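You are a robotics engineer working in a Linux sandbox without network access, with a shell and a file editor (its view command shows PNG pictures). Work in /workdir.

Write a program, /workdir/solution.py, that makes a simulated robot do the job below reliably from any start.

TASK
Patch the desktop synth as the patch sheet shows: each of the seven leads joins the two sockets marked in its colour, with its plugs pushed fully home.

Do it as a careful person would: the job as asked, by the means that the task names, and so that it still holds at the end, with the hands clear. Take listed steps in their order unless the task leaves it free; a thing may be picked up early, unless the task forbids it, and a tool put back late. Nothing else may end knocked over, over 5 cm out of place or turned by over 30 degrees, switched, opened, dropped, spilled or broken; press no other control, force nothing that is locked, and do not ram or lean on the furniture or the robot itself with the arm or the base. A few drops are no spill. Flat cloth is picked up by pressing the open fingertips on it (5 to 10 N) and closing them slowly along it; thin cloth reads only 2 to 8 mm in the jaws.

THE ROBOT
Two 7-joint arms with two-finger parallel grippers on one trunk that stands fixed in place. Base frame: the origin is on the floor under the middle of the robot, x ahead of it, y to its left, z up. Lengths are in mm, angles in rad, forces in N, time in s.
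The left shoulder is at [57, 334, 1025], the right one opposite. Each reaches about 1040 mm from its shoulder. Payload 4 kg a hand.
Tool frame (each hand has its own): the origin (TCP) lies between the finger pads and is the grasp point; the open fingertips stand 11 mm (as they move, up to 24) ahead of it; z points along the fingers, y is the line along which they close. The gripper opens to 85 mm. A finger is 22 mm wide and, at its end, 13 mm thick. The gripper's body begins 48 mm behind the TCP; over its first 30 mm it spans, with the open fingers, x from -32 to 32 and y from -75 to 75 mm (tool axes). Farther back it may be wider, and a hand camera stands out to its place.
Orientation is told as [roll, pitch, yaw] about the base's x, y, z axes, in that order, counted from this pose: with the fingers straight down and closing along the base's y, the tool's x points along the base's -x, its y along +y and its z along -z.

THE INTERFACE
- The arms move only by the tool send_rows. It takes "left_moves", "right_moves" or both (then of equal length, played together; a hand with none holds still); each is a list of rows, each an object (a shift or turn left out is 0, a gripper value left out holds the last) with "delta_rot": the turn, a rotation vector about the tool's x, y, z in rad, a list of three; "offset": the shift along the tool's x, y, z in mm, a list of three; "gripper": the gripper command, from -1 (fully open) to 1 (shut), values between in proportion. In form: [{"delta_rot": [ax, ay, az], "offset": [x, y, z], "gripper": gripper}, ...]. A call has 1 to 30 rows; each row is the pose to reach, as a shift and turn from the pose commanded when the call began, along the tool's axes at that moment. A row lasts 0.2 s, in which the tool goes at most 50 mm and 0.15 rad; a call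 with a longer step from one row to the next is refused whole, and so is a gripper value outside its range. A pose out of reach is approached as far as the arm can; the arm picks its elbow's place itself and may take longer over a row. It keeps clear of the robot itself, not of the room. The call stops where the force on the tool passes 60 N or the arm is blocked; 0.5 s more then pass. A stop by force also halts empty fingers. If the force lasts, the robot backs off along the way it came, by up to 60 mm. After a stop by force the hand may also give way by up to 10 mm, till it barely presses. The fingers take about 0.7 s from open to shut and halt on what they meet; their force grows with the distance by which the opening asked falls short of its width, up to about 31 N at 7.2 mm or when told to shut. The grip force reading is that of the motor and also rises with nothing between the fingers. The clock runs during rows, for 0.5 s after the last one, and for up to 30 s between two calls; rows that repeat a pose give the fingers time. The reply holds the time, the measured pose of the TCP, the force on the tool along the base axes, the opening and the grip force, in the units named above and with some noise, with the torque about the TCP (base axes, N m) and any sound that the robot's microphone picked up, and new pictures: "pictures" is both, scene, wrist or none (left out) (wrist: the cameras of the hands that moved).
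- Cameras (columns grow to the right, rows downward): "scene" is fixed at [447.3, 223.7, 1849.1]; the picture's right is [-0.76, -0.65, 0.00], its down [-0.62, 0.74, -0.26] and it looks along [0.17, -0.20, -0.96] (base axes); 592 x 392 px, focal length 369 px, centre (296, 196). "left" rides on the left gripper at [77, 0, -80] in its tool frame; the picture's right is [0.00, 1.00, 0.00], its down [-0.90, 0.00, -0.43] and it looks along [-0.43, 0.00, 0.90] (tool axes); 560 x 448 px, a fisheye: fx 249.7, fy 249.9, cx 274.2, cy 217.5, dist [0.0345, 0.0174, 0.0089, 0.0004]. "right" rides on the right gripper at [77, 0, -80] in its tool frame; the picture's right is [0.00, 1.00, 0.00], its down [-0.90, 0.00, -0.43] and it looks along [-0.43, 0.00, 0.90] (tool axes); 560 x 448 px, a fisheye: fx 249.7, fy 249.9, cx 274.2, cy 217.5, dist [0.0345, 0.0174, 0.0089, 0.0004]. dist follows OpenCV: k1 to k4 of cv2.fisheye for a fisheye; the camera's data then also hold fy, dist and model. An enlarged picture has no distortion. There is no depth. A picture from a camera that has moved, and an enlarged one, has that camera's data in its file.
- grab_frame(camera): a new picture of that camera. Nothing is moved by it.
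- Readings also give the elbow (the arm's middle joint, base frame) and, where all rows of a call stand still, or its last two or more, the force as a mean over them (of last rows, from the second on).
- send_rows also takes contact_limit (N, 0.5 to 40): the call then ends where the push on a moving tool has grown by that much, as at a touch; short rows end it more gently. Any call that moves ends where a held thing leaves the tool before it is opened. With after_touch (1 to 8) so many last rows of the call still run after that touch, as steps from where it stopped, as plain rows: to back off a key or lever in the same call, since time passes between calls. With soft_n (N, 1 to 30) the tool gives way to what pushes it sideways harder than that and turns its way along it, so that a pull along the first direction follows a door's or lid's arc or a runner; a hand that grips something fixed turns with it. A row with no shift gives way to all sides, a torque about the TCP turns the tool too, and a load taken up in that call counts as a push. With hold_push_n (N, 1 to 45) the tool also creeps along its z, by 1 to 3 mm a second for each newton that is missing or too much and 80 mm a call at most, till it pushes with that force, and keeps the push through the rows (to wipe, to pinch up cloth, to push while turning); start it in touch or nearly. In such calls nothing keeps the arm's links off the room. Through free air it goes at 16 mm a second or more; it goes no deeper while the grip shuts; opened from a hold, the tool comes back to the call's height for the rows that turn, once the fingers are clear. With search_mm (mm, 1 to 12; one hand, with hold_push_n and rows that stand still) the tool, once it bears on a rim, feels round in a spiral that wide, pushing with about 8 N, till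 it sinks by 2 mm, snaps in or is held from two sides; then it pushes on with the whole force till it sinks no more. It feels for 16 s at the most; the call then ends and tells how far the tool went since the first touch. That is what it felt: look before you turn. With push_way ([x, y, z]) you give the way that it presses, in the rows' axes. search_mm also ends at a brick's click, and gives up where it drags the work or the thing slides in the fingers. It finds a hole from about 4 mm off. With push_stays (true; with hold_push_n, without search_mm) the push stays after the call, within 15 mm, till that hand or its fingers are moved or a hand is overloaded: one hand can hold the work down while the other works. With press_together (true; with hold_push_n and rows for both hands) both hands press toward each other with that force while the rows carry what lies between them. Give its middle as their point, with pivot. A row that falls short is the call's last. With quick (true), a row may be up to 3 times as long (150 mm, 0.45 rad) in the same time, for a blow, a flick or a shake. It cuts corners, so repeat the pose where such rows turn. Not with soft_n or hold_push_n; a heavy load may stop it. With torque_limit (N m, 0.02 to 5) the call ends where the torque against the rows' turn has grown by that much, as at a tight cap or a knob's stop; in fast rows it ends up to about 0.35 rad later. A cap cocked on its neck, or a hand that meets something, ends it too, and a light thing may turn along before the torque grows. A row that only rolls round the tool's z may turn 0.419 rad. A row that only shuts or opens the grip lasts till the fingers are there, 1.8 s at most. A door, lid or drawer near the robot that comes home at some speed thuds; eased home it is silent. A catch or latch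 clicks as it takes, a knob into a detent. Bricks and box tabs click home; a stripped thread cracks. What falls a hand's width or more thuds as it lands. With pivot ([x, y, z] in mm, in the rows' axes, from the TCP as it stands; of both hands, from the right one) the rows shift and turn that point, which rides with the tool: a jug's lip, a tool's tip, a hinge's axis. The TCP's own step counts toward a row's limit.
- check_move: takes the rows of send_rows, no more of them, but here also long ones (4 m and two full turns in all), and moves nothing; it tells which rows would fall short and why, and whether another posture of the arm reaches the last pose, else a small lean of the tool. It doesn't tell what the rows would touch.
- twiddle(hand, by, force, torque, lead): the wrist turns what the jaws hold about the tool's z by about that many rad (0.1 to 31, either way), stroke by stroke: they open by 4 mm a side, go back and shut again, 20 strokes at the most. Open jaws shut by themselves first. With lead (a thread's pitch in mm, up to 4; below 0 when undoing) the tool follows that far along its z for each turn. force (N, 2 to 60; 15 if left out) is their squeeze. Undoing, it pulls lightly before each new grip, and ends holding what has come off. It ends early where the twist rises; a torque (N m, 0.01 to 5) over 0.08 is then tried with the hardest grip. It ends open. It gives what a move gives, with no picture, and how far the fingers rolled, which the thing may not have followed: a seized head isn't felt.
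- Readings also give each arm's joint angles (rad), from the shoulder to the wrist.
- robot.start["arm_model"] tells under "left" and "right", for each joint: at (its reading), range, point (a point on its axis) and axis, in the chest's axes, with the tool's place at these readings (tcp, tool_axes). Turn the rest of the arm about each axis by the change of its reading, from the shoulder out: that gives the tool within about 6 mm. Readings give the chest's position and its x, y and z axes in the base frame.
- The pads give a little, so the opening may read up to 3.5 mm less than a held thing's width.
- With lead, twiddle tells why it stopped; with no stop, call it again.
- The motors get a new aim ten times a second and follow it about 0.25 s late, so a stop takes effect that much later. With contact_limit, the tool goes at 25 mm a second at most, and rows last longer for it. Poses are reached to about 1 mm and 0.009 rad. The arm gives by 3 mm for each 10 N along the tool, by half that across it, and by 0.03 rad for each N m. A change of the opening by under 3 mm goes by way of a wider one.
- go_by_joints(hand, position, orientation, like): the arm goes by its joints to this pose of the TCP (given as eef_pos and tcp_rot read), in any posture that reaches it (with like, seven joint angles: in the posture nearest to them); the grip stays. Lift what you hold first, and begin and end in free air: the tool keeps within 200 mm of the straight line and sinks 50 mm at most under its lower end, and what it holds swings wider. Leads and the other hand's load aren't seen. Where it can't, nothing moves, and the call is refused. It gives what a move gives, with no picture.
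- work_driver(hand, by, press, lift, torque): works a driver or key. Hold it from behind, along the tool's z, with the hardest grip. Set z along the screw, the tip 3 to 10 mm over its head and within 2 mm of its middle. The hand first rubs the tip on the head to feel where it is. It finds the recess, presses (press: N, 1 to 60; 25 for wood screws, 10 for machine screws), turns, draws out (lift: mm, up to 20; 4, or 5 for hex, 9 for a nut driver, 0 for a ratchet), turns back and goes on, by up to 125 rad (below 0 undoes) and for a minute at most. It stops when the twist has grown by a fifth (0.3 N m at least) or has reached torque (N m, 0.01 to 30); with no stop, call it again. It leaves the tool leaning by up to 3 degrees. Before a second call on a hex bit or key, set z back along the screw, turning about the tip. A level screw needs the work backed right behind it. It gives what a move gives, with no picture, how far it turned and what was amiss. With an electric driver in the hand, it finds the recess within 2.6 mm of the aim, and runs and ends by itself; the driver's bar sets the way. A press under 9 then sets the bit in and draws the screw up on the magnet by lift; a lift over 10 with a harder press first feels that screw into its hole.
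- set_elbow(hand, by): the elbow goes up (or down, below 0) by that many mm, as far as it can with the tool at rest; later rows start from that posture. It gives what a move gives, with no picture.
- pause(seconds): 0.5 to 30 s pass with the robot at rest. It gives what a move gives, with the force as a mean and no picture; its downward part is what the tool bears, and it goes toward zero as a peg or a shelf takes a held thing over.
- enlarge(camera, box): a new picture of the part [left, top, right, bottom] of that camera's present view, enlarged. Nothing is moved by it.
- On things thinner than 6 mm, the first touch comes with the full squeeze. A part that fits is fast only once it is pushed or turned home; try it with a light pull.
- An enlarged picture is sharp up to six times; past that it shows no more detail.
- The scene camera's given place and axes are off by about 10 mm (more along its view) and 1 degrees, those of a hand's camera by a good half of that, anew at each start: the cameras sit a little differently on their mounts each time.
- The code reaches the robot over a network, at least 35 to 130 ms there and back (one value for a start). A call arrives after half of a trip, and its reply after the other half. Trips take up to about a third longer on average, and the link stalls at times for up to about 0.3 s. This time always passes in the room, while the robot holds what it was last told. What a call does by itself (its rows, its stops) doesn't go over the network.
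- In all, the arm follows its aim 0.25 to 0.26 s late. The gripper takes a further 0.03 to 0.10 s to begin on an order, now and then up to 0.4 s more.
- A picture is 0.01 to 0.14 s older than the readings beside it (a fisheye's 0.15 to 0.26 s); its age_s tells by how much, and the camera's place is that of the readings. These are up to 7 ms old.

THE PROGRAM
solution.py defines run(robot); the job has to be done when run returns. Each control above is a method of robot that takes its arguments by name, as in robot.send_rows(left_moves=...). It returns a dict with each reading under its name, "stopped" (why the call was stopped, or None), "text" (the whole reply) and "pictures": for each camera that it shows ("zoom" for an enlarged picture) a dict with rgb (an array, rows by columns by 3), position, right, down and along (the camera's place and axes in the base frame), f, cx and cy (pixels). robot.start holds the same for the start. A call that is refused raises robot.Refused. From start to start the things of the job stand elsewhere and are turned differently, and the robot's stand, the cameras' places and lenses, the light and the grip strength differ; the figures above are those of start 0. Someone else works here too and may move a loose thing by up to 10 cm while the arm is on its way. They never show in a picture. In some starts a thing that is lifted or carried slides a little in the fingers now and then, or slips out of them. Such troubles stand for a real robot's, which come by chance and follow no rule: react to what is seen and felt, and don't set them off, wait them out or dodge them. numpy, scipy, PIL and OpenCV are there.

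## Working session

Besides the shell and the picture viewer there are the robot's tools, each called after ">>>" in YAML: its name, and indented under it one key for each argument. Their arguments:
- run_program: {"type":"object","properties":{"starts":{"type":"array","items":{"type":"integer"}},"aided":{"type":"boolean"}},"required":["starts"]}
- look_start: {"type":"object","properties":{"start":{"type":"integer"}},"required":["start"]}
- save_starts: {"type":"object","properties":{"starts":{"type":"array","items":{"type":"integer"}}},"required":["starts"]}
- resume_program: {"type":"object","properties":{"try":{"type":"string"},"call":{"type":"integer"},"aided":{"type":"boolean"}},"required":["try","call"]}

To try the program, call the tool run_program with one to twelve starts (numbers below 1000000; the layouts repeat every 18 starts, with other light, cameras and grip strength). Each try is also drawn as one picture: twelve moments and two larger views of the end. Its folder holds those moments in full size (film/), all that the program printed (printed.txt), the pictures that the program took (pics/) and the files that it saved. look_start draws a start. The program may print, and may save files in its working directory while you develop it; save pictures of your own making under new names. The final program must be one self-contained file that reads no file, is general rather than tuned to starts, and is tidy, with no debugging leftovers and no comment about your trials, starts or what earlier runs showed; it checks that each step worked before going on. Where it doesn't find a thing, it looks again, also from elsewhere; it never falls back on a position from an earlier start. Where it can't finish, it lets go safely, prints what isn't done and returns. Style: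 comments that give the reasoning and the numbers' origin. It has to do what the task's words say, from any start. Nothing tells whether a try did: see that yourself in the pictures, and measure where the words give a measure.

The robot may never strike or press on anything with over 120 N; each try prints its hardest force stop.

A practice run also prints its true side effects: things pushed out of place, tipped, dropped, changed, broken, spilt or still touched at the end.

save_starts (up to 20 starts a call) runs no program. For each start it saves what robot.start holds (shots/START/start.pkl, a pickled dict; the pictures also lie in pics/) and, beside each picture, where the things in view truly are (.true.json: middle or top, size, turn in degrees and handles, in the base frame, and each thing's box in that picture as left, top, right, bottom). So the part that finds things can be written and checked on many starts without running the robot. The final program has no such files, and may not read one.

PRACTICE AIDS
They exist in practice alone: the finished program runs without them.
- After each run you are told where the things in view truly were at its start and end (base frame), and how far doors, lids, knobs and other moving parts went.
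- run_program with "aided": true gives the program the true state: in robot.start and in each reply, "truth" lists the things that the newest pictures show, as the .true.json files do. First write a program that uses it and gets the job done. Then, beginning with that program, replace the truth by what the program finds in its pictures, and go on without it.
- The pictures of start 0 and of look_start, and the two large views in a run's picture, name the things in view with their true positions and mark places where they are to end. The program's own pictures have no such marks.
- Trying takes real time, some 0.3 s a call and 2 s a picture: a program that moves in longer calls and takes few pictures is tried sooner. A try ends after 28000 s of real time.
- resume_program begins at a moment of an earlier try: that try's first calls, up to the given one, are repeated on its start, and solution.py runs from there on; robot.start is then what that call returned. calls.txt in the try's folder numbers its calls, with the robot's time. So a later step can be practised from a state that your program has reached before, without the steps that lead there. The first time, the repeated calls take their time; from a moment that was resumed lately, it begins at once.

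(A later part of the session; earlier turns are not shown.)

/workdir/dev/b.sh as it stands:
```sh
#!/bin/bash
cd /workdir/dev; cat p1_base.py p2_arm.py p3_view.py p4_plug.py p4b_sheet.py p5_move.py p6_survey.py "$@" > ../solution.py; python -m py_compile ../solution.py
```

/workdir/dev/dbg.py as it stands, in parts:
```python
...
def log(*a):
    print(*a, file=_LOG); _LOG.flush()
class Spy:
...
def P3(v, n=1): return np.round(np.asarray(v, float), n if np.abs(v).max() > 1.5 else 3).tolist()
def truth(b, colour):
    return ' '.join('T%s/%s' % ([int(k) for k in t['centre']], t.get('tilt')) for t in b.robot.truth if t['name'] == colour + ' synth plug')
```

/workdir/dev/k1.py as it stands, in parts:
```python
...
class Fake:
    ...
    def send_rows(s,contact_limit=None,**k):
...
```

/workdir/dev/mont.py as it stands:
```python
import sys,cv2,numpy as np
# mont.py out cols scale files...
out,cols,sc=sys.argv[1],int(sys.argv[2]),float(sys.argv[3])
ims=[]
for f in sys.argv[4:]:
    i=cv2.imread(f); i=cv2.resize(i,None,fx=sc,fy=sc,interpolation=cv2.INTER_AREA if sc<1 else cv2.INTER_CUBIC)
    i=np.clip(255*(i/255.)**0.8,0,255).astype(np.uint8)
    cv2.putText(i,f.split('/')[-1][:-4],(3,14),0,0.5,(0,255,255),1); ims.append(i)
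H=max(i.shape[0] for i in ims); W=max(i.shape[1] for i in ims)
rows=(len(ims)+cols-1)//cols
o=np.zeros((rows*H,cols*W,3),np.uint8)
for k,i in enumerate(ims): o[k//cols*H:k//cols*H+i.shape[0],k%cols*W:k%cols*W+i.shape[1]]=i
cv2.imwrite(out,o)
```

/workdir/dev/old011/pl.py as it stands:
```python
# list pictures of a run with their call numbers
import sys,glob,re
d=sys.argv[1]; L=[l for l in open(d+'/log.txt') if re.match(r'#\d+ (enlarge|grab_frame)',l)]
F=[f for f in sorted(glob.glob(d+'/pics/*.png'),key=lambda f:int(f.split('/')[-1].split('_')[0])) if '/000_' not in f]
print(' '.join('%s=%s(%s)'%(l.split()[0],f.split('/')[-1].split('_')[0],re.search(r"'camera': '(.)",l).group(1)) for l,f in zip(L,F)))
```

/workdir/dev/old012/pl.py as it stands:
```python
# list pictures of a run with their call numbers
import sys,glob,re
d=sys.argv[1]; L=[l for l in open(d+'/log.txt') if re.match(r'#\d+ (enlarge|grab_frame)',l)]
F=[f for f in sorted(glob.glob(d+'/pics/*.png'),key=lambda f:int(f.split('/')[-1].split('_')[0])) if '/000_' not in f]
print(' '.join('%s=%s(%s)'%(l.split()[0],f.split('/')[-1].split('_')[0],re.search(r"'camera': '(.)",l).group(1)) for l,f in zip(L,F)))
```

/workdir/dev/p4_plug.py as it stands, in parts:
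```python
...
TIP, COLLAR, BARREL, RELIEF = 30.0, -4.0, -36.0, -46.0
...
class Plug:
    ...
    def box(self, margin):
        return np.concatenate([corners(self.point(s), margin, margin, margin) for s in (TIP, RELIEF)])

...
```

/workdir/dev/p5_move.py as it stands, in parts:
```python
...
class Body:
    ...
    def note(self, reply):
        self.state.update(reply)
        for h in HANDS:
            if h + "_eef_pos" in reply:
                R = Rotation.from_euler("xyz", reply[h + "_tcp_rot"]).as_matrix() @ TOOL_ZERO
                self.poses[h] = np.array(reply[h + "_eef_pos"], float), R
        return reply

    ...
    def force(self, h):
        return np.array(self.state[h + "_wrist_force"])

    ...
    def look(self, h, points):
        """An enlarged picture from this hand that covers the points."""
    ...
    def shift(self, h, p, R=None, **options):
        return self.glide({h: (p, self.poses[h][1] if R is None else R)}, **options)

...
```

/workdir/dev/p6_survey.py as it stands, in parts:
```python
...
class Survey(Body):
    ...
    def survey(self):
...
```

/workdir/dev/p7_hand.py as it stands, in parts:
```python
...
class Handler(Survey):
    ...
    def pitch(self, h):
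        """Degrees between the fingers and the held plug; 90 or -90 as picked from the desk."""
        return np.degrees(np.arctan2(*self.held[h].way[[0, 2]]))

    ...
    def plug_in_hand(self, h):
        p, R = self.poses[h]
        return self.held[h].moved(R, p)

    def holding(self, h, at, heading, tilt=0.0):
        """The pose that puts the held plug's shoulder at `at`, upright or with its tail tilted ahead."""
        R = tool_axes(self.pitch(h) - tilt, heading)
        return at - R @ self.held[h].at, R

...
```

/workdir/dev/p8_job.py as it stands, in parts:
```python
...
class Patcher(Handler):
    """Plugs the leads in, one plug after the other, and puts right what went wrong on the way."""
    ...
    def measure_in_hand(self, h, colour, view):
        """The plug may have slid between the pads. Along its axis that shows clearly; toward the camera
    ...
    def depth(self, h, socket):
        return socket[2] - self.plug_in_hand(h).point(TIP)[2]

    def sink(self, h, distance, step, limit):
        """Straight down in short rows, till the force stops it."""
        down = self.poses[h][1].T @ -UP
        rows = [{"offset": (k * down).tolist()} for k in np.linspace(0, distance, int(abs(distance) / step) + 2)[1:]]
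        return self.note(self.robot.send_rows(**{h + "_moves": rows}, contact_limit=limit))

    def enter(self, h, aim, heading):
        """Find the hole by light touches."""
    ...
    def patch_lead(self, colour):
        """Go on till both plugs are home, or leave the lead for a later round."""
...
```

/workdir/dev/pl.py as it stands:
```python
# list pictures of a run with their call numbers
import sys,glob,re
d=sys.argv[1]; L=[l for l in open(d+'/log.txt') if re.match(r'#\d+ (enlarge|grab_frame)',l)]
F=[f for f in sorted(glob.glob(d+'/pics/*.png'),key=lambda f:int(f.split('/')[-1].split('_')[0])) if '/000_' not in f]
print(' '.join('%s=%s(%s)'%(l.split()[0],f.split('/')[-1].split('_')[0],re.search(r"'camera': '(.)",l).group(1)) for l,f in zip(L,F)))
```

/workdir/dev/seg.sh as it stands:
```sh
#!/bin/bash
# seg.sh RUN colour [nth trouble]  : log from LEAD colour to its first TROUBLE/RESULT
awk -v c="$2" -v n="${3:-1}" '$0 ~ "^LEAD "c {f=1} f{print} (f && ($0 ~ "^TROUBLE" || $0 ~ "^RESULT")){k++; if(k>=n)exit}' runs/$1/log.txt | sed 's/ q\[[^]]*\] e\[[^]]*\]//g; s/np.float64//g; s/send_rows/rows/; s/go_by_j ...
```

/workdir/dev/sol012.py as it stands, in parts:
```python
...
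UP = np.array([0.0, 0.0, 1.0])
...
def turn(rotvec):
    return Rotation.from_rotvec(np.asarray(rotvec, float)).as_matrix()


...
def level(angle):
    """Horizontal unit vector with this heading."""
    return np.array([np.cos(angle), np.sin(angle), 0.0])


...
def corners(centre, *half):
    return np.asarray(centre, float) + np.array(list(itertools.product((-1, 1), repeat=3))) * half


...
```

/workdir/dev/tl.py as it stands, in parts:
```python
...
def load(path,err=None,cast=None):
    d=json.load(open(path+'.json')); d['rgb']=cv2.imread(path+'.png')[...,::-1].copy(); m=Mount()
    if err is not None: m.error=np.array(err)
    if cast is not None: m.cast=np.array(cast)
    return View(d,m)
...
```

```bash
cd /workdir; dev/seg.sh 014_start142 white 1 260 | tail -62
```

```text
  entered 2.5 0 [2.5, 1.4, 26.7] [-0.6, -0.8, 1.2]
#295 rows t=612.2  | r [688.0, 28.4, 870.8] F[-0.4, -0.9, -0.1] w13.8
#296 rows t=613.0  | r [682.2, 20.7, 871.7] F[0.5, 0.0, -0.3] w13.8
#297 rows t=615.1 {'contact_limit': 7} | r [683.5, 22.9, 856.7] F[1.0, 2.3, 3.6] w13.8
  entered -7 0 [-3.4, -2.9, 20.4] [1.0, 2.3, 3.6]
#298 rows t=618.4 {'contact_limit': 22} | r [686.0, 24.5, 843.0] F[0.0, 1.3, 1.3] w13.8 stopped in row 12 (right hand): the force on the tool changed by as much as was asked; the commanded pose now lies on the row's line, as far along as the tool got
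  pushed right white [-0.2, -0.9, 6.9] [0.0, 1.3, 1.3] snap False pitch 38 heading 40
#299 rows t=619.3  | r [686.9, 24.5, 842.7] F[1.0, 0.7, 1.0] w23.9
  standing white 0.23 [-1.0, 0.0, 13.8] [([0.6, 0.1, 9.3], 0.84), ([0.6, 0.1, 9.3], 0.84)] T[693, 31, 813]/1 T[681, 148, 914]/1
#301 rows t=620.8 {'contact_limit': 12} | r [684.7, 24.4, 846.5] F[-0.7, -0.2, 0.6] w23.8
#302 rows t=621.6 {'contact_limit': 12} | r [687.0, 25.4, 848.3] F[0.0, 0.5, -0.5] w23.8
#303 rows t=622.8  | r [686.5, 24.7, 848.1] F[-1.0, -0.7, 1.0] w14.0
#304 rows t=624.7 {'contact_limit': 24} | r [687.3, 26.1, 847.4] F[-7.5, -5.0, 23.0] w13.5
  pushed right white [1.6, 1.9, 6.4] [-7.5, -5.0, 23.0] snap False pitch 38 heading 40
#305 rows t=626.5  | r [686.6, 25.7, 847.3] F[-1.3, -0.1, -0.2] w23.7
  standing white 0.17 [-0.4, -0.4, 17.8] [([0.5, -0.1, 6.2], 0.45), ([0.4, -0.2, 17.4], 0.69)] T[693, 31, 813]/1 T[682, 147, 914]/1
#307 rows t=627.9 {'contact_limit': 12} | r [689.6, 24.7, 835.0] F[1.1, -0.8, 9.9] w23.9
#308 rows t=629.2 {'contact_limit': 12} | r [684.0, 24.2, 841.2] F[0.0, -0.1, -0.3] w23.9
#309 rows t=630.3  | r [684.5, 23.3, 841.5] F[2.1, -2.8, 0.3] w13.7
#310 rows t=633.1 {'contact_limit': 36} | r [684.7, 24.3, 833.6] F[-9.8, -8.4, 30.3] w13.7
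  pushed right white [0.8, 1.6, -1.2] [-9.8, -8.4, 30.3] snap False pitch 38 heading 40
#311 rows t=634.9  | r [683.3, 26.2, 836.0] F[-0.5, -0.4, 2.8] w23.5
  standing white 0.41 [1.0, -1.0, 6.1] [([0.5, 0.4, 1.8], 0.92), ([0.2, 0.2, 4.6], 0.63)] T[693, 31, 806]/1 T[681, 147, 914]/1
#313 rows t=637.8 {'contact_limit': 7} | r [667.8, 9.8, 843.5] F[0.1, -0.6, 0.3] w23.5
#314 rows t=643.7 {'contact_limit': 5} | r [618.7, -24.6, 962.3] F[0.3, 0.5, -0.3] w23.5
#315 joints t=648.4  | r [480.0, -244.1, 1059.6] F[0.1, -0.3, -0.3] w23.5
#316 rows t=652.0 {'contact_limit': 5} | l [731.2, 115.0, 942.3] F[-0.4, 0.7, -0.3] w13.9
  rings [[-0.6, 2.0], [-0.4, 2.3]] [0.523, 0.728, 0.543, 0.572, 0.592, 0.0]
  in hand left [19.8, -0.0, 33.2] 38 -> [([-0.8, 0.0, 1.9], 0.69), ([15.3, 4.8, -0.6], 0.4)] T[693, 31, 806]/1 T[737, 110, 913]/0
#318 rows t=656.3 {'contact_limit': 8} | l [730.3, 117.0, 867.6] F[0.2, -0.3, -0.9] w13.9
#319 rows t=658.1 {'contact_limit': 7} | l [730.2, 117.3, 861.7] F[-0.8, 0.3, 0.9] w13.9 stopped in row 6 (left hand): the force on the tool changed by as much as was asked; the commanded pose now lies on the row's line, as far along as the tool got
  entered -1 0 [-0.3, 0.9, 30.0] [-0.8, 0.3, 0.9]
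#320 rows t=658.9  | l [729.3, 116.2, 866.4] F[0.5, 0.6, 0.9] w13.9
#321 rows t=659.7  | l [727.4, 119.6, 867.1] F[-0.1, 0.1, 0.2] w13.9
#322 rows t=661.9 {'contact_limit': 7} | l [727.8, 118.4, 852.3] F[-3.0, -0.2, 5.8] w13.9
  entered -4 0 [-2.5, 1.9, 20.7] [-3.0, -0.2, 5.8]
#323 rows t=664.6 {'contact_limit': 22} | l [728.6, 117.9, 844.6] F[-3.6, -1.6, 3.8] w13.9 stopped in row 11 (left hand): the force on the tool changed by as much as was asked; the commanded pose now lies on the row's line, as far along as the tool got
  pushed left white [-1.2, 1.4, 13.0] [-3.6, -1.6, 3.8] snap False pitch 38 heading -40
#324 rows t=665.5  | l [727.7, 115.6, 845.9] F[-1.4, -2.9, 5.2] w22.9
  standing white 0.02 [-0.1, 0.6, 4.1] [([-0.6, -0.3, 11.2], 0.87), ([-0.4, -0.4, 4.0], 0.76)] T[693, 31, 806]/1 T[734, 113, 815]/0
#326 rows t=667.5 {'contact_limit': 12} | l [727.0, 122.4, 852.1] F[-1.1, -3.0, 1.4] w22.9
#327 rows t=668.3 {'contact_limit': 12} | l [728.5, 122.1, 853.0] F[-2.0, -2.7, 0.7] w23.2
#328 rows t=669.3  | l [728.2, 121.0, 854.0] F[-2.8, -2.3, 1.0] w14.1
#329 rows t=671.9 {'contact_limit': 24} | l [728.8, 119.6, 850.2] F[-3.8, 0.5, 1.8] w14.1 stopped in row 10 (left hand): the force on the tool changed by as much as was asked; the commanded pose now lies on the row's line, as far along as the tool got
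  pushed left white [1.2, -2.0, 9.4] [-3.8, 0.5, 1.8] snap False pitch 38 heading -40
#330 rows t=673.3  | l [728.1, 118.5, 850.8] F[-1.1, -1.3, 1.3] w23.3
  standing white 0.05 [0.5, 0.2, -3.0] [([-0.4, 0.4, 10.8], 0.99), ([-0.2, 0.3, -4.6], 0.53)] T[693, 31, 806]/0 T[734, 114, 815]/1
#332 rows t=675.0 {'contact_limit': 12} | l [729.1, 119.9, 851.3] F[-1.1, -2.7, 0.4] w23.3
#333 rows t=675.8 {'contact_limit': 12} | l [728.6, 121.0, 851.8] F[-1.8, -2.2, 1.5] w23.3
#334 rows t=676.8  | l [727.7, 120.8, 851.0] F[-1.8, -2.0, 0.0] w14.2
#335 rows t=680.0 {'contact_limit': 36} | l [729.8, 117.4, 845.4] F[-2.9, -0.9, 2.0] w13.7 stopped in row 12 (left hand): the force on the tool changed by as much as was asked; the commanded pose now lies on the row's line, as far along as the tool got
  pushed left white [2.6, -4.5, 4.1] [-2.9, -0.9, 2.0] snap False pitch 38 heading -40
#336 rows t=680.9  | l [730.9, 116.1, 847.1] F[-1.6, -3.3, 2.1] w23.2
  standing white 0.02 [0.5, 0.0, -3.2] [([-0.3, -0.2, 4.2], 0.64), ([-0.3, -0.0, -4.1], 0.48)] T[693, 31, 806]/0 T[734, 114, 816]/0
#338 rows t=683.9 {'contact_limit': 7} | l [714.0, 132.6, 881.0] F[0.7, 0.3, 0.7] w23.6
#339 rows t=688.8 {'contact_limit': 5} | l [665.8, 172.4, 969.2] F[0.2, -0.6, 0.9] w23.6
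#340 rows t=690.1  | l [665.9, 172.1, 969.4] F[0.6, 0.3, -0.4] w27.6
#341 joints t=691.8  | l [658.0, 178.4, 978.7] F[-1.0, 0.9, -0.4] w27.6
#342 rows t=697.2 {'contact_limit': 5} | l [707.6, 136.3, 877.2] F[-0.2, 0.1, 2.2] w27.6
  standing white 0.17 [0.5, 0.5, 9.5] [([0.3, 0.4, -3.6], 0.34), ([-0.2, 0.8, 10.9], 0.66)] T[693, 31, 806]/0 T[734, 114, 816]/0
#344 rows t=700.1 {'contact_limit': 12} | l [718.3, 129.8, 866.2] F[-4.6, 1.8, 5.1] w27.6 stopped in row 3 (left hand): the force on the tool changed by as much as was asked; the commanded pose now lies on the row's line, as far along as the tool got
TROUBLE white stopped in row 3 (left hand): the force on the tool changed by as much as was asked; the commanded pose now li t 700.1
```

```bash
cd /workdir; R=runs/014_start142; python dev/mont.py v/a.png 3 0.75 $(python dev/pl.py $R | tr ' ' '\n' | grep -E "#(300|306|317|325|337|343)=" | sed 's/.*=\([0-9]*\).*/runs\/014_start142\/pics\/\1_zoom.png/')
```

```text
(no output)
```

View /workdir/v/a.png

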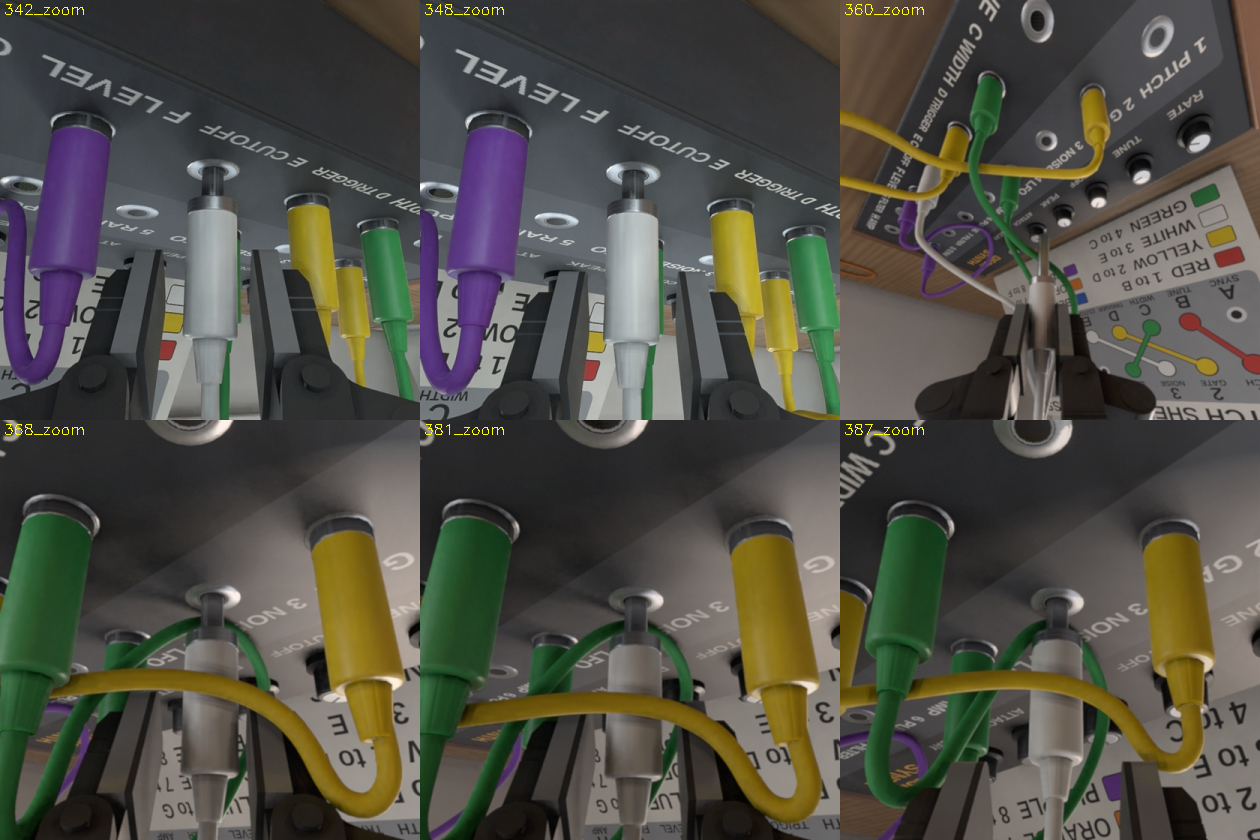

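```bash
cd /workdir; for s in 127 128 131 133 142; do echo == $s $(grep -c "heard: snap" runs/014_start$s/log.txt) snaps; grep -E "heard" runs/014_start$s/log.txt | grep -v "contact_limit': 2[24]" | cut -c1-60,170-260; grep -A4 "snap False" runs/014_start$s/log.txt | grep -E "snap False|standing" | cut -c1-200; done; python - <<'E'
import pickle
for s in (127,128,130,131,133,142):
    c=pickle.load(open(f'/workdir/runs/014_start{s}/calls.pkl','rb'))
    g=[r.get('left_grasp_force') for n,name,kw,r in c if 12<r.get('left_width',0)<15]
    g2=[r.get('right_grasp_force') for n,name,kw,r in c if 12<r.get('right_width',0)<15]
    import numpy as np
    print(s,np.median(g),np.median(g2))
E
```

```text
== 127 13 snaps
  pushed left purple [0.1, -0.3, 2.5] [-5.8, 2.9, 16.4] snap False pitch 38 heading -46
  standing purple 1.0 [-0.6, -0.4, 4.9] [([-0.2, -0.8, 3.4], 0.93), ([-0.2, -0.8, 3.4], 0.93)] 
  pushed left purple [1.1, -1.2, 3.0] [-6.6, 6.4, 16.4] snap False pitch 38 heading -46
  standing purple 1.0 [-0.6, -0.4, 4.2] [([-0.3, -0.4, 2.3], 0.84), ([-0.3, -0.4, 2.3], 0.84)] 
  pushed left green [1.4, -1.4, 11.3] [-0.7, 0.6, 1.5] snap False pitch 38 heading -39
  standing green 0.95 [-0.2, -0.6, 10.6] [([-0.3, -0.9, 10.0], 0.85), ([-0.3, -0.9, 10.0], 0.85)] T[669, -207, 914]/1 T[684, -89, 815]/0
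  pushed left green [1.5, -1.0, 8.1] [-0.9, 0.0, 2.4] snap False pitch 38 heading -39
  standing green 1.0 [0.5, -1.0, 7.5] [([-0.0, -1.0, 8.0], 0.64), ([-0.0, -1.0, 8.0], 0.64)] T[669, -207, 914]/1 T[684, -89, 814]/1
  pushed left green [2.9, -1.8, -1.3] [-6.9, 3.2, 27.8] snap False pitch 38 heading -39
  standing green 1.0 [-0.3, -0.3, 2.4] [([-0.1, -0.7, 2.2], 0.99), ([-0.1, -0.7, 2.2], 0.99)] T[669, -207, 914]/1 T[684, -89, 807]/1
  pushed right green [0.9, -0.1, 3.1] [-2.8, -1.2, 24.2] snap False pitch 38 heading 47
  standing green 0.95 [0.4, -0.0, 2.9] [([0.8, 0.3, 3.3], 0.93), ([0.7, 0.1, 1.7], 0.86)] T[728, -130, 807]/1 T[684, -89, 807]/0
  pushed left blue [1.2, -1.8, 11.2] [-2.5, 1.9, 3.8] snap False pitch 38 heading -49
  standing blue 0.83 [-0.7, -0.2, 11.2] [([-0.3, -0.7, 9.8], 0.79), ([-0.3, -0.7, 9.8], 0.79)] T[710, -329, 914]/1 T[725, -211, 815]/1
  pushed left blue [1.2, -1.1, 7.6] [-4.9, 4.2, 18.8] snap False pitch 38 heading -49
  standing blue 0.88 [-0.7, -0.6, 5.9] [([-0.1, -1.0, 6.1], 0.93), ([-0.1, -1.0, 6.1], 0.93)] T[710, -329, 914]/1 T[725, -211, 811]/1
  pushed left blue [1.7, -1.5, 2.9] [-10.5, 6.4, 27.2] snap False pitch 38 heading -49
  standing blue 0.85 [-0.6, -0.3, 6.3] [([-0.2, -0.6, 2.2], 0.55), ([-0.3, -1.0, 3.1], 0.67)] T[710, -329, 914]/1 T[725, -211, 808]/1
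  pushed left purple [1.9, -1.2, 1.2] [-3.9, 4.5, 17.7] snap False pitch 38 heading -46
  standing purple 0.86 [-0.182, -0.545, 0.864] [([-0.227, 0.292, 1.018], 0.9), ([-0.226, 0.291, 1.018], 0.9)] 
== 128 13 snaps
#168 send_rows t=349.8  | r [668.1, -30.3, 843.3] F[-0.6, 0.
#189 send_rows t=391.3 {'contact_limit': 36} | l [712.9, 60.p
#250 send_rows t=505.0 {'contact_limit': 36} | r [712.8, 12.p
#515 send_rows t=1085.2 {'contact_limit': 36} | l [716.6, -5nap
  pushed right white [4.6, 4.4, 1.8] [-0.4, 2.5, -7.1] snap False pitch 38 heading 42
  standing white 0.28 [-0.2, 0.1, 13.3] [([-0.1, 0.467, 0.704], 0.63), ([-0.1, 0.5, 6.9], 0.71)] T[674, -24, 811]/1 T[657, 93, 912]/0
  pushed right white [1.1, 1.9, -1.4] [-5.2, 0.0, 14.2] snap False pitch 38 heading 42
  standing white 0.36 [1.0, 1.0, -1.8] [([0.198, 0.777, 0.191], 0.64), ([0.199, 0.778, 0.191], 0.64)] T[674, -24, 805]/1 T[657, 93, 912]/0
  pushed left white [3.1, -2.2, 3.8] [-0.6, 0.2, 24.5] snap False pitch 38 heading -38
  standing white 0.31 [0.0, 0.0, -4.0] [([-0.2, -0.1, 5.0], 0.79), ([-0.1, -0.1, -4.5], 0.59)] T[674, -24, 805]/1 T[716, 58, 811]/1
  pushed left white [0.597, 0.218, 0.662] [4.9, -0.5, 19.4] snap False pitch 38 heading -38
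  standing white 0.29 [1.0, 1.0, 3.5] [([0.2, 0.2, 3.7], 0.93), ([0.1, 0.3, 4.4], 0.93)] T[674, -24, 805]/1 T[716, 58, 807]/1
  pushed right green [1.2, 2.5, 0.5] [-2.3, 1.8, 17.8] snap False pitch 38 heading 43
  standing green 0.05 [-0.4, 0.4, 14.8] [([0.155, 0.004, -0.558], 0.39), ([-0.4, 0.2, 17.2], 0.33)] T[718, 18, 806]/1 T[702, 136, 912]/1
  pushed right green [0.0, 1.9, -0.9] [-3.4, 1.7, 18.0] snap False pitch 38 heading 43
  standing green 0.04 [-0.7, 0.7, 14.5] [([-0.1, -0.1, -2.6], 0.34), ([-0.2, 0.1, 18.3], 0.26)] T[718, 18, 805]/1 T[702, 136, 912]/1
  pushed right red [1.2, 3.7, 8.6] [1.4, 0.1, 3.0] snap False pitch 38 heading 40
  standing red 0.74 [-1.0, 1.0, 11.8] [([-1.7, 2.2, 8.2], 0.73), ([-1.6, 2.4, 10.9], 0.93)] T[668, 96, 816]/1 T[650, 214, 914]/2
  pushed right red [1.8, 4.6, 3.2] [-6.3, 0.1, 17.3] snap False pitch 38 heading 40
  standing red 1.0 [-1.0, 1.0, 6.2] [([-0.9, 1.6, 0.8], 0.71), ([-0.7, 1.7, 4.7], 0.93)] T[669, 96, 810]/1 T[650, 214, 914]/2
  pushed right red [1.3, 5.0, -3.9] [-8.4, -1.6, 30.3] snap False pitch 38 heading 40
  standing red 0.94 [-1.0, 1.0, 1.3] [([-0.9, 2.0, -0.5], 0.85), ([-0.9, 2.0, -0.5], 0.85)] T[668, 96, 805]/1 T[649, 214, 914]/2
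  pushed left blue [1.7, -0.5, 3.3] [-3.6, 1.0, 20.1] snap False pitch 38 heading -41
  standing blue 0.05 [1.0, 1.0, 14.9] [([0.1, 0.3, 8.1], 0.37), ([0.4, 0.4, 14.5], 0.33)] T[709, -180, 912]/0 T[722, -62, 807]/1
  pushed left blue [2.0, -0.4, 2.7] [-7.7, 3.0, 17.6] snap False pitch 37 heading -41
  standing blue 0.13 [1.0, 1.0, 18.5] [([-0.8, -1.1, 4.0], 0.5), ([0.1, 0.1, 17.4], 0.55)] T[709, -180, 912]/0 T[722, -62, 806]/1
== 131 12 snaps
#213 send_rows t=456.5  | r [718.6, 16.3, 837.8] F[1.7, -1.1
  pushed right green [3.5, 1.1, 0.1] [0.5, -0.7, 17.8] snap False pitch 38 heading 43
  standing green 0.9 [1.0, -1.0, 1.0] [([0.955, -0.443, -0.106], 0.79), ([0.956, -0.442, -0.106], 0.79)] T[724, 24, 804]/1 T[710, 142, 913]/1
  pushed right green [0.776, 0.168, -1.227] [-2.8, -5.7, 19.8] snap False pitch 37 heading 43
  standing green 0.8 [0.714, -0.143, 1.0] [([0.948, -0.355, -1.04], 0.74), ([0.949, -0.354, -1.038], 0.74)] T[724, 25, 803]/0 T[710, 142, 913]/1
== 133 14 snaps
  pushed left yellow [0.1, -0.7, 9.9] [-0.7, 1.5, 1.2] snap False pitch 43 heading -37
  standing yellow 1.0 [0.5, -1.0, 8.5] [([-0.1, -0.4, 10.5], 0.86), ([-0.1, -0.4, 10.5], 0.86)] T[726, 153, 813]/1 T[674, 77, 803]/1
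  pushed left white [0.4, -1.3, 9.8] [-0.3, 0.9, 1.8] snap False pitch 38 heading -40
  standing white 0.28 [0.0, -1.0, -3.5] [([-0.3, -0.8, 10.3], 0.86), ([-0.3, -0.6, -1.9], 0.45)] T[672, 37, 804]/1 T[723, 113, 813]/0
  pushed right green [3.2, 2.5, 3.1] [0.2, 1.5, 19.3] snap False pitch 38 heading 42
  standing green 0.68 [0.7, -0.8, 6.3] [([0.5, -0.2, 3.8], 0.71), ([0.5, -0.2, 3.8], 0.71)] T[720, 73, 809]/1 T[705, 191, 912]/1
== 142 9 snaps
  pushed right white [-0.2, -0.9, 6.9] [0.0, 1.3, 1.3] snap False pitch 38 heading 40
  standing white 0.23 [-1.0, 0.0, 13.8] [([0.6, 0.1, 9.3], 0.84), ([0.6, 0.1, 9.3], 0.84)] T[693, 31, 813]/1 T[681, 148, 914]/1
  pushed right white [1.6, 1.9, 6.4] [-7.5, -5.0, 23.0] snap False pitch 38 heading 40
  standing white 0.17 [-0.4, -0.4, 17.8] [([0.5, -0.1, 6.2], 0.45), ([0.4, -0.2, 17.4], 0.69)] T[693, 31, 813]/1 T[682, 147, 914]/1
  pushed right white [0.8, 1.6, -1.2] [-9.8, -8.4, 30.3] snap False pitch 38 heading 40
  standing white 0.41 [1.0, -1.0, 6.1] [([0.5, 0.4, 1.8], 0.92), ([0.2, 0.2, 4.6], 0.63)] T[693, 31, 806]/1 T[681, 147, 914]/1
  pushed left white [-1.2, 1.4, 13.0] [-3.6, -1.6, 3.8] snap False pitch 38 heading -40
  standing white 0.02 [-0.1, 0.6, 4.1] [([-0.6, -0.3, 11.2], 0.87), ([-0.4, -0.4, 4.0], 0.76)] T[693, 31, 806]/1 T[734, 113, 815]/0
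  pushed left white [1.2, -2.0, 9.4] [-3.8, 0.5, 1.8] snap False pitch 38 heading -40
  standing white 0.05 [0.5, 0.2, -3.0] [([-0.4, 0.4, 10.8], 0.99), ([-0.2, 0.3, -4.6], 0.53)] T[693, 31, 806]/0 T[734, 114, 815]/1
  pushed left white [2.6, -4.5, 4.1] [-2.9, -0.9, 2.0] snap False pitch 38 heading -40
  standing white 0.02 [0.5, 0.0, -3.2] [([-0.3, -0.2, 4.2], 0.64), ([-0.3, -0.0, -4.1], 0.48)] T[693, 31, 806]/0 T[734, 114, 816]/0
  pushed right red [1.5, 1.2, 2.4] [-5.4, -3.3, 17.9] snap False pitch 38 heading 43
  standing red 1.0 [0.1, 0.1, 3.1] [([1.0, 0.2, 2.4], 1.0), ([1.0, 0.2, 2.4], 1.0)] T[686, 151, 807]/1 T[672, 269, 917]/2
  pushed right red [0.2, 0.7, 1.5] [-5.0, -1.7, 23.0] snap False pitch 37 heading 43
  standing red 1.0 [0.0, 0.0, 1.8] [([0.835, 0.277, 1.375], 0.93), ([0.835, 0.277, 1.375], 0.93)] T[686, 151, 806]/1 T[672, 269, 917]/2
127 28.8 28.8
128 19.8 19.8
130 42.8 42.8
131 29.8 29.8
133 42.9 42.8
142 31.8 31.8
```

```bash
cd /workdir; mkdir -p dev/old014; cp dev/p[1-9]*.py dev/old014/; cat > dev/e10.py <<'E'
class Abort(Exception): pass
def experiment(self, h, colour, k, socket, lean, heading):
    ahead = level(np.radians(heading)); F = turn(np.radians(heading) * UP)
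    def show(tag, r):
        log('X', tag, 'pos', P3((self.plug_in_hand(h).at - socket) @ F), 'F', P3(self.force(h) @ F), 'T', P3(np.array(self.state[h + '_torque']) @ F), 'tilt', P3(self.plug_in_hand(h).way @ F), r.get('heard', ''), (r['stopped'] or '')[:30], 't', r['time'])
    def rows(vs):
        R = self.poses[h][1]
        return {h + '_moves': [{'offset': (np.asarray(v) @ R).tolist()} for v in vs]}
    def line(d, step=3.0): return np.linspace(0, d, int(d / step) + 2)[1:]
    def steps(null):
        extra = 0
        for i in range(22):
            f = self.force(h) * [1, 1, 0]
            r = self.note(self.robot.send_rows(**rows([-2.5 * UP + null * np.clip(f * 0.4, -1.5, 1.5)] * 2)))
            show('step', r)
            extra += extra > 0 or 'snap' in r.get('heard', '')
            if self.force(h)[2] > 27 or extra > 1: break
    def plain(limit, slant=0.0, **o):
        rest = TIP - self.depth(h, socket)
        r = self.note(self.robot.send_rows(**rows([-s * UP - slant * max(s - 4, 0) * ahead for s in line(rest + limit)]), contact_limit=limit, **o))
        show('end', r); log('    ', r['text'].split('\n')[-1][:200])
    def hold(n, **o):
        r = self.note(self.robot.send_rows(**rows([np.zeros(3)] * 14), hold_push_n=n, push_way=(-UP @ self.poses[h][1]).tolist(), **o))
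        show('end', r); log('    ', r['text'].split('\n')[-1][:200])
    trials = [('steps null', 0, lambda: steps(1)), ('soft2 18', 0, lambda: plain(18, soft_n=2)), ('plain 18', 0, lambda: plain(18)),
              ('slant 18', 0, lambda: plain(18, 0.2)), ('soft1 18 off', 3, lambda: plain(18, soft_n=1)), ('plain 18 off', 3, lambda: plain(18)),
              ('hold soft', 0, lambda: hold(20, soft_n=2)), ('soft2 26', -3, lambda: plain(26, soft_n=2)), ('steps', 0, lambda: steps(0))]
    for name, off, f in trials:
        log('TRIAL', name, h, 'pitch', round(self.pitch(h)))
        show('in', {'stopped': None, 'time': 0})
        if off: show('off', self.shift(h, self.poses[h][0] + off * ahead))
        try: f()
        except self.robot.Refused as e: log('refused', e)
        self.look(h, self.plug_in_hand(h).box(12)); log('X truth', truth(self, colour))
        show('out', self.sink(h, -self.depth(h, socket) - 25, 3.0, 40))
        self.shift(h, *self.holding(h, socket + 60 * UP, heading), contact_limit=8)
        view = self.look(h, np.vstack([self.plug_in_hand(h).box(12), corners(socket, 40, 70, 0)]))
        self.measure_in_hand(h, colour, view)
        if not self.enter(h, socket, heading): log('no entry'); break
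    raise Abort()
Patcher.press_home = experiment
Patcher.check_synth = lambda self: None
def run(robot):
    spy = Spy(robot); b = Patcher(spy)
    try:
        b.survey(); b.patch_lead('yellow')
    except Abort: pass
    except Exception: log(_tb.format_exc())
E
dev/b.sh p7_hand.py p8_job.py dbg.py e10.py; python -c "import solution"
```

```text
(no output)
```

>>> run_program:
  starts: [128,133,142]
  aided: true

```text
start 128: the program ran to its end; ended at 411 s after 257 calls; force stops 0; side effects: synth yellow lead a is still touched; synth yellow lead b is still touched; picture: runs/015_start128/film.png
truly, at the start (base frame, mm): red synth lead middle [805.0, 359.0, 743.0]; red synth plug middle [725.0, 300.0, 747.0], turned -86.0 degrees; red synth plug middle [707.0, 340.0, 747.0], turned 127.0 degrees; yellow synth lead middle [572.0, -7.0, 743.0]; yellow synth plug middle [547.0, 90.0, 747.0], turned 166.0 degrees; yellow synth plug middle [591.0, 91.0, 747.0], turned 60.0 degrees; white synth lead middle [734.0, -327.0, 743.0]; white synth plug middle [634.0, -336.0, 747.0], turned -120.0 degrees; white synth plug middle [641.0, -292.0, 747.0], turned 120.0 degrees; green synth lead middle [706.0, -236.0, 743.0]; green synth plug middle [608.0, -255.0, 747.0], turned -114.0 degrees; green synth plug middle [609.0, -211.0, 747.0], turned 126.0 degrees; blue synth lead middle [748.0, 477.0, 743.0]; blue synth plug middle [652.0, 449.0, 747.0], turned -107.0 degrees; blue synth plug middle [649.0, 493.0, 747.0], turned 112.0 degrees; orange synth lead middle [713.0, -442.0, 743.0]
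truly, at the end (base frame, mm): red synth lead middle [805.0, 359.0, 743.0]; red synth plug middle [725.0, 300.0, 747.0], turned -86.0 degrees; red synth plug middle [707.0, 340.0, 747.0], turned 127.0 degrees; yellow synth lead middle [665.0, 61.0, 962.0]; yellow synth plug middle [658.0, 132.0, 912.0], turned -139.0 degrees; yellow synth plug middle [677.0, 21.0, 838.0], turned 122.0 degrees; white synth lead middle [734.0, -327.0, 743.0]; white synth plug middle [634.0, -336.0, 747.0], turned -120.0 degrees; white synth plug middle [641.0, -292.0, 747.0], turned 120.0 degrees; green synth lead middle [706.0, -236.0, 743.0]; green synth plug middle [608.0, -255.0, 747.0], turned -114.0 degrees; green synth plug middle [609.0, -211.0, 747.0], turned 126.0 degrees; blue synth lead middle [748.0, 477.0, 743.0]; blue synth plug middle [652.0, 449.0, 747.0], turned -107.0 degrees; blue synth plug middle [649.0, 493.0, 747.0], turned 112.0 degrees; orange synth lead middle [713.0, -442.0, 743.0]

start 133: the program ran to its end; ended at 393 s after 237 calls; force stops 0; side effects: synth yellow lead a is still touched; synth yellow lead b is still touched; picture: runs/015_start133/film.png
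truly, at the start (base frame, mm): red synth lead middle [777.0, 416.0, 743.0]; red synth plug middle [702.0, 351.0, 747.0], turned 163.0 degrees; red synth plug middle [680.0, 389.0, 747.0], turned -92.0 degrees; yellow synth lead middle [554.0, -51.0, 743.0]; yellow synth plug middle [544.0, 49.0, 747.0], turned 158.0 degrees; yellow synth plug middle [587.0, 44.0, 747.0], turned 52.0 degrees; white synth lead middle [712.0, -268.0, 743.0]; white synth plug middle [613.0, -284.0, 747.0], turned -115.0 degrees; white synth plug middle [616.0, -240.0, 747.0], turned 125.0 degrees; green synth lead middle [712.0, -186.0, 743.0]; green synth plug middle [613.0, -203.0, 747.0], turned -115.0 degrees; green synth plug middle [616.0, -159.0, 747.0], turned 125.0 degrees; blue synth lead middle [703.0, 456.0, 743.0]; blue synth plug middle [604.0, 471.0, 747.0], turned -144.0 degrees; blue synth plug middle [620.0, 512.0, 747.0], turned 90.0 degrees; orange synth lead middle [789.0, -347.0, 743.0]
truly, at the end (base frame, mm): red synth lead middle [777.0, 416.0, 743.0]; red synth plug middle [702.0, 351.0, 747.0], turned 163.0 degrees; red synth plug middle [680.0, 389.0, 747.0], turned -92.0 degrees; yellow synth lead middle [657.0, 117.0, 950.0]; yellow synth plug middle [663.0, 194.0, 911.0], turned -124.0 degrees; yellow synth plug middle [666.0, 71.0, 824.0], turned 128.0 degrees; white synth lead middle [712.0, -268.0, 743.0]; white synth plug middle [613.0, -284.0, 747.0], turned -115.0 degrees; white synth plug middle [616.0, -240.0, 747.0], turned 125.0 degrees; green synth lead middle [712.0, -186.0, 743.0]; green synth plug middle [613.0, -203.0, 747.0], turned -115.0 degrees; green synth plug middle [616.0, -159.0, 747.0], turned 125.0 degrees; blue synth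 lead middle [703.0, 456.0, 743.0]; blue synth plug middle [604.0, 471.0, 747.0], turned -144.0 degrees; blue synth plug middle [620.0, 512.0, 747.0], turned 90.0 degrees; orange synth lead middle [789.0, -347.0, 743.0]

start 142: the program ran to its end; ended at 369 s after 217 calls; force stops 0; side effects: synth yellow lead a is still touched; synth yellow lead b is still touched; picture: runs/015_start142/film.png
truly, at the start (base frame, mm): red synth lead middle [767.0, 379.0, 743.0]; red synth plug middle [669.0, 353.0, 747.0], turned -103.0 degrees; red synth plug middle [669.0, 397.0, 747.0], turned 121.0 degrees; yellow synth lead middle [617.0, -57.0, 743.0]; yellow synth plug middle [556.0, 22.0, 747.0], turned -170.0 degrees; yellow synth plug middle [596.0, 41.0, 747.0], turned 86.0 degrees; white synth lead middle [704.0, -267.0, 743.0]; white synth plug middle [607.0, -294.0, 747.0], turned -109.0 degrees; white synth plug middle [605.0, -250.0, 747.0], turned 131.0 degrees; green synth lead middle [668.0, -156.0, 743.0]; green synth plug middle [572.0, -172.0, 747.0], turned -101.0 degrees; green synth plug middle [570.0, -128.0, 747.0], turned 99.0 degrees; blue synth lead middle [798.0, 422.0, 745.0]; blue synth plug middle [708.0, 466.0, 747.0], turned -123.0 degrees; blue synth plug middle [736.0, 500.0, 747.0], turned -130.0 degrees; orange synth lead middle [694.0, -389.0, 743.0]
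truly, at the end (base frame, mm): red synth lead middle [767.0, 379.0, 743.0]; red synth plug middle [669.0, 353.0, 747.0], turned -103.0 degrees; red synth plug middle [669.0, 397.0, 747.0], turned 121.0 degrees; yellow synth lead middle [680.0, 115.0, 957.0]; yellow synth plug middle [677.0, 188.0, 913.0], turned -145.0 degrees; yellow synth plug middle [685.0, 67.0, 831.0], turned 138.0 degrees; white synth lead middle [704.0, -267.0, 743.0]; white synth plug middle [607.0, -294.0, 747.0], turned -109.0 degrees; white synth plug middle [605.0, -250.0, 747.0], turned 131.0 degrees; green synth lead middle [668.0, -162.0, 744.0]; green synth plug middle [572.0, -172.0, 747.0], turned 110.0 degrees; green synth plug middle [571.0, -128.0, 747.0], turned 93.0 degrees; blue synth lead middle [798.0, 422.0, 745.0]; blue synth plug middle [708.0, 466.0, 747.0], turned -123.0 degrees; blue synth plug middle [736.0, 500.0, 747.0], turned -130.0 degrees; orange synth lead middle [694.0, -389.0, 743.0]
```

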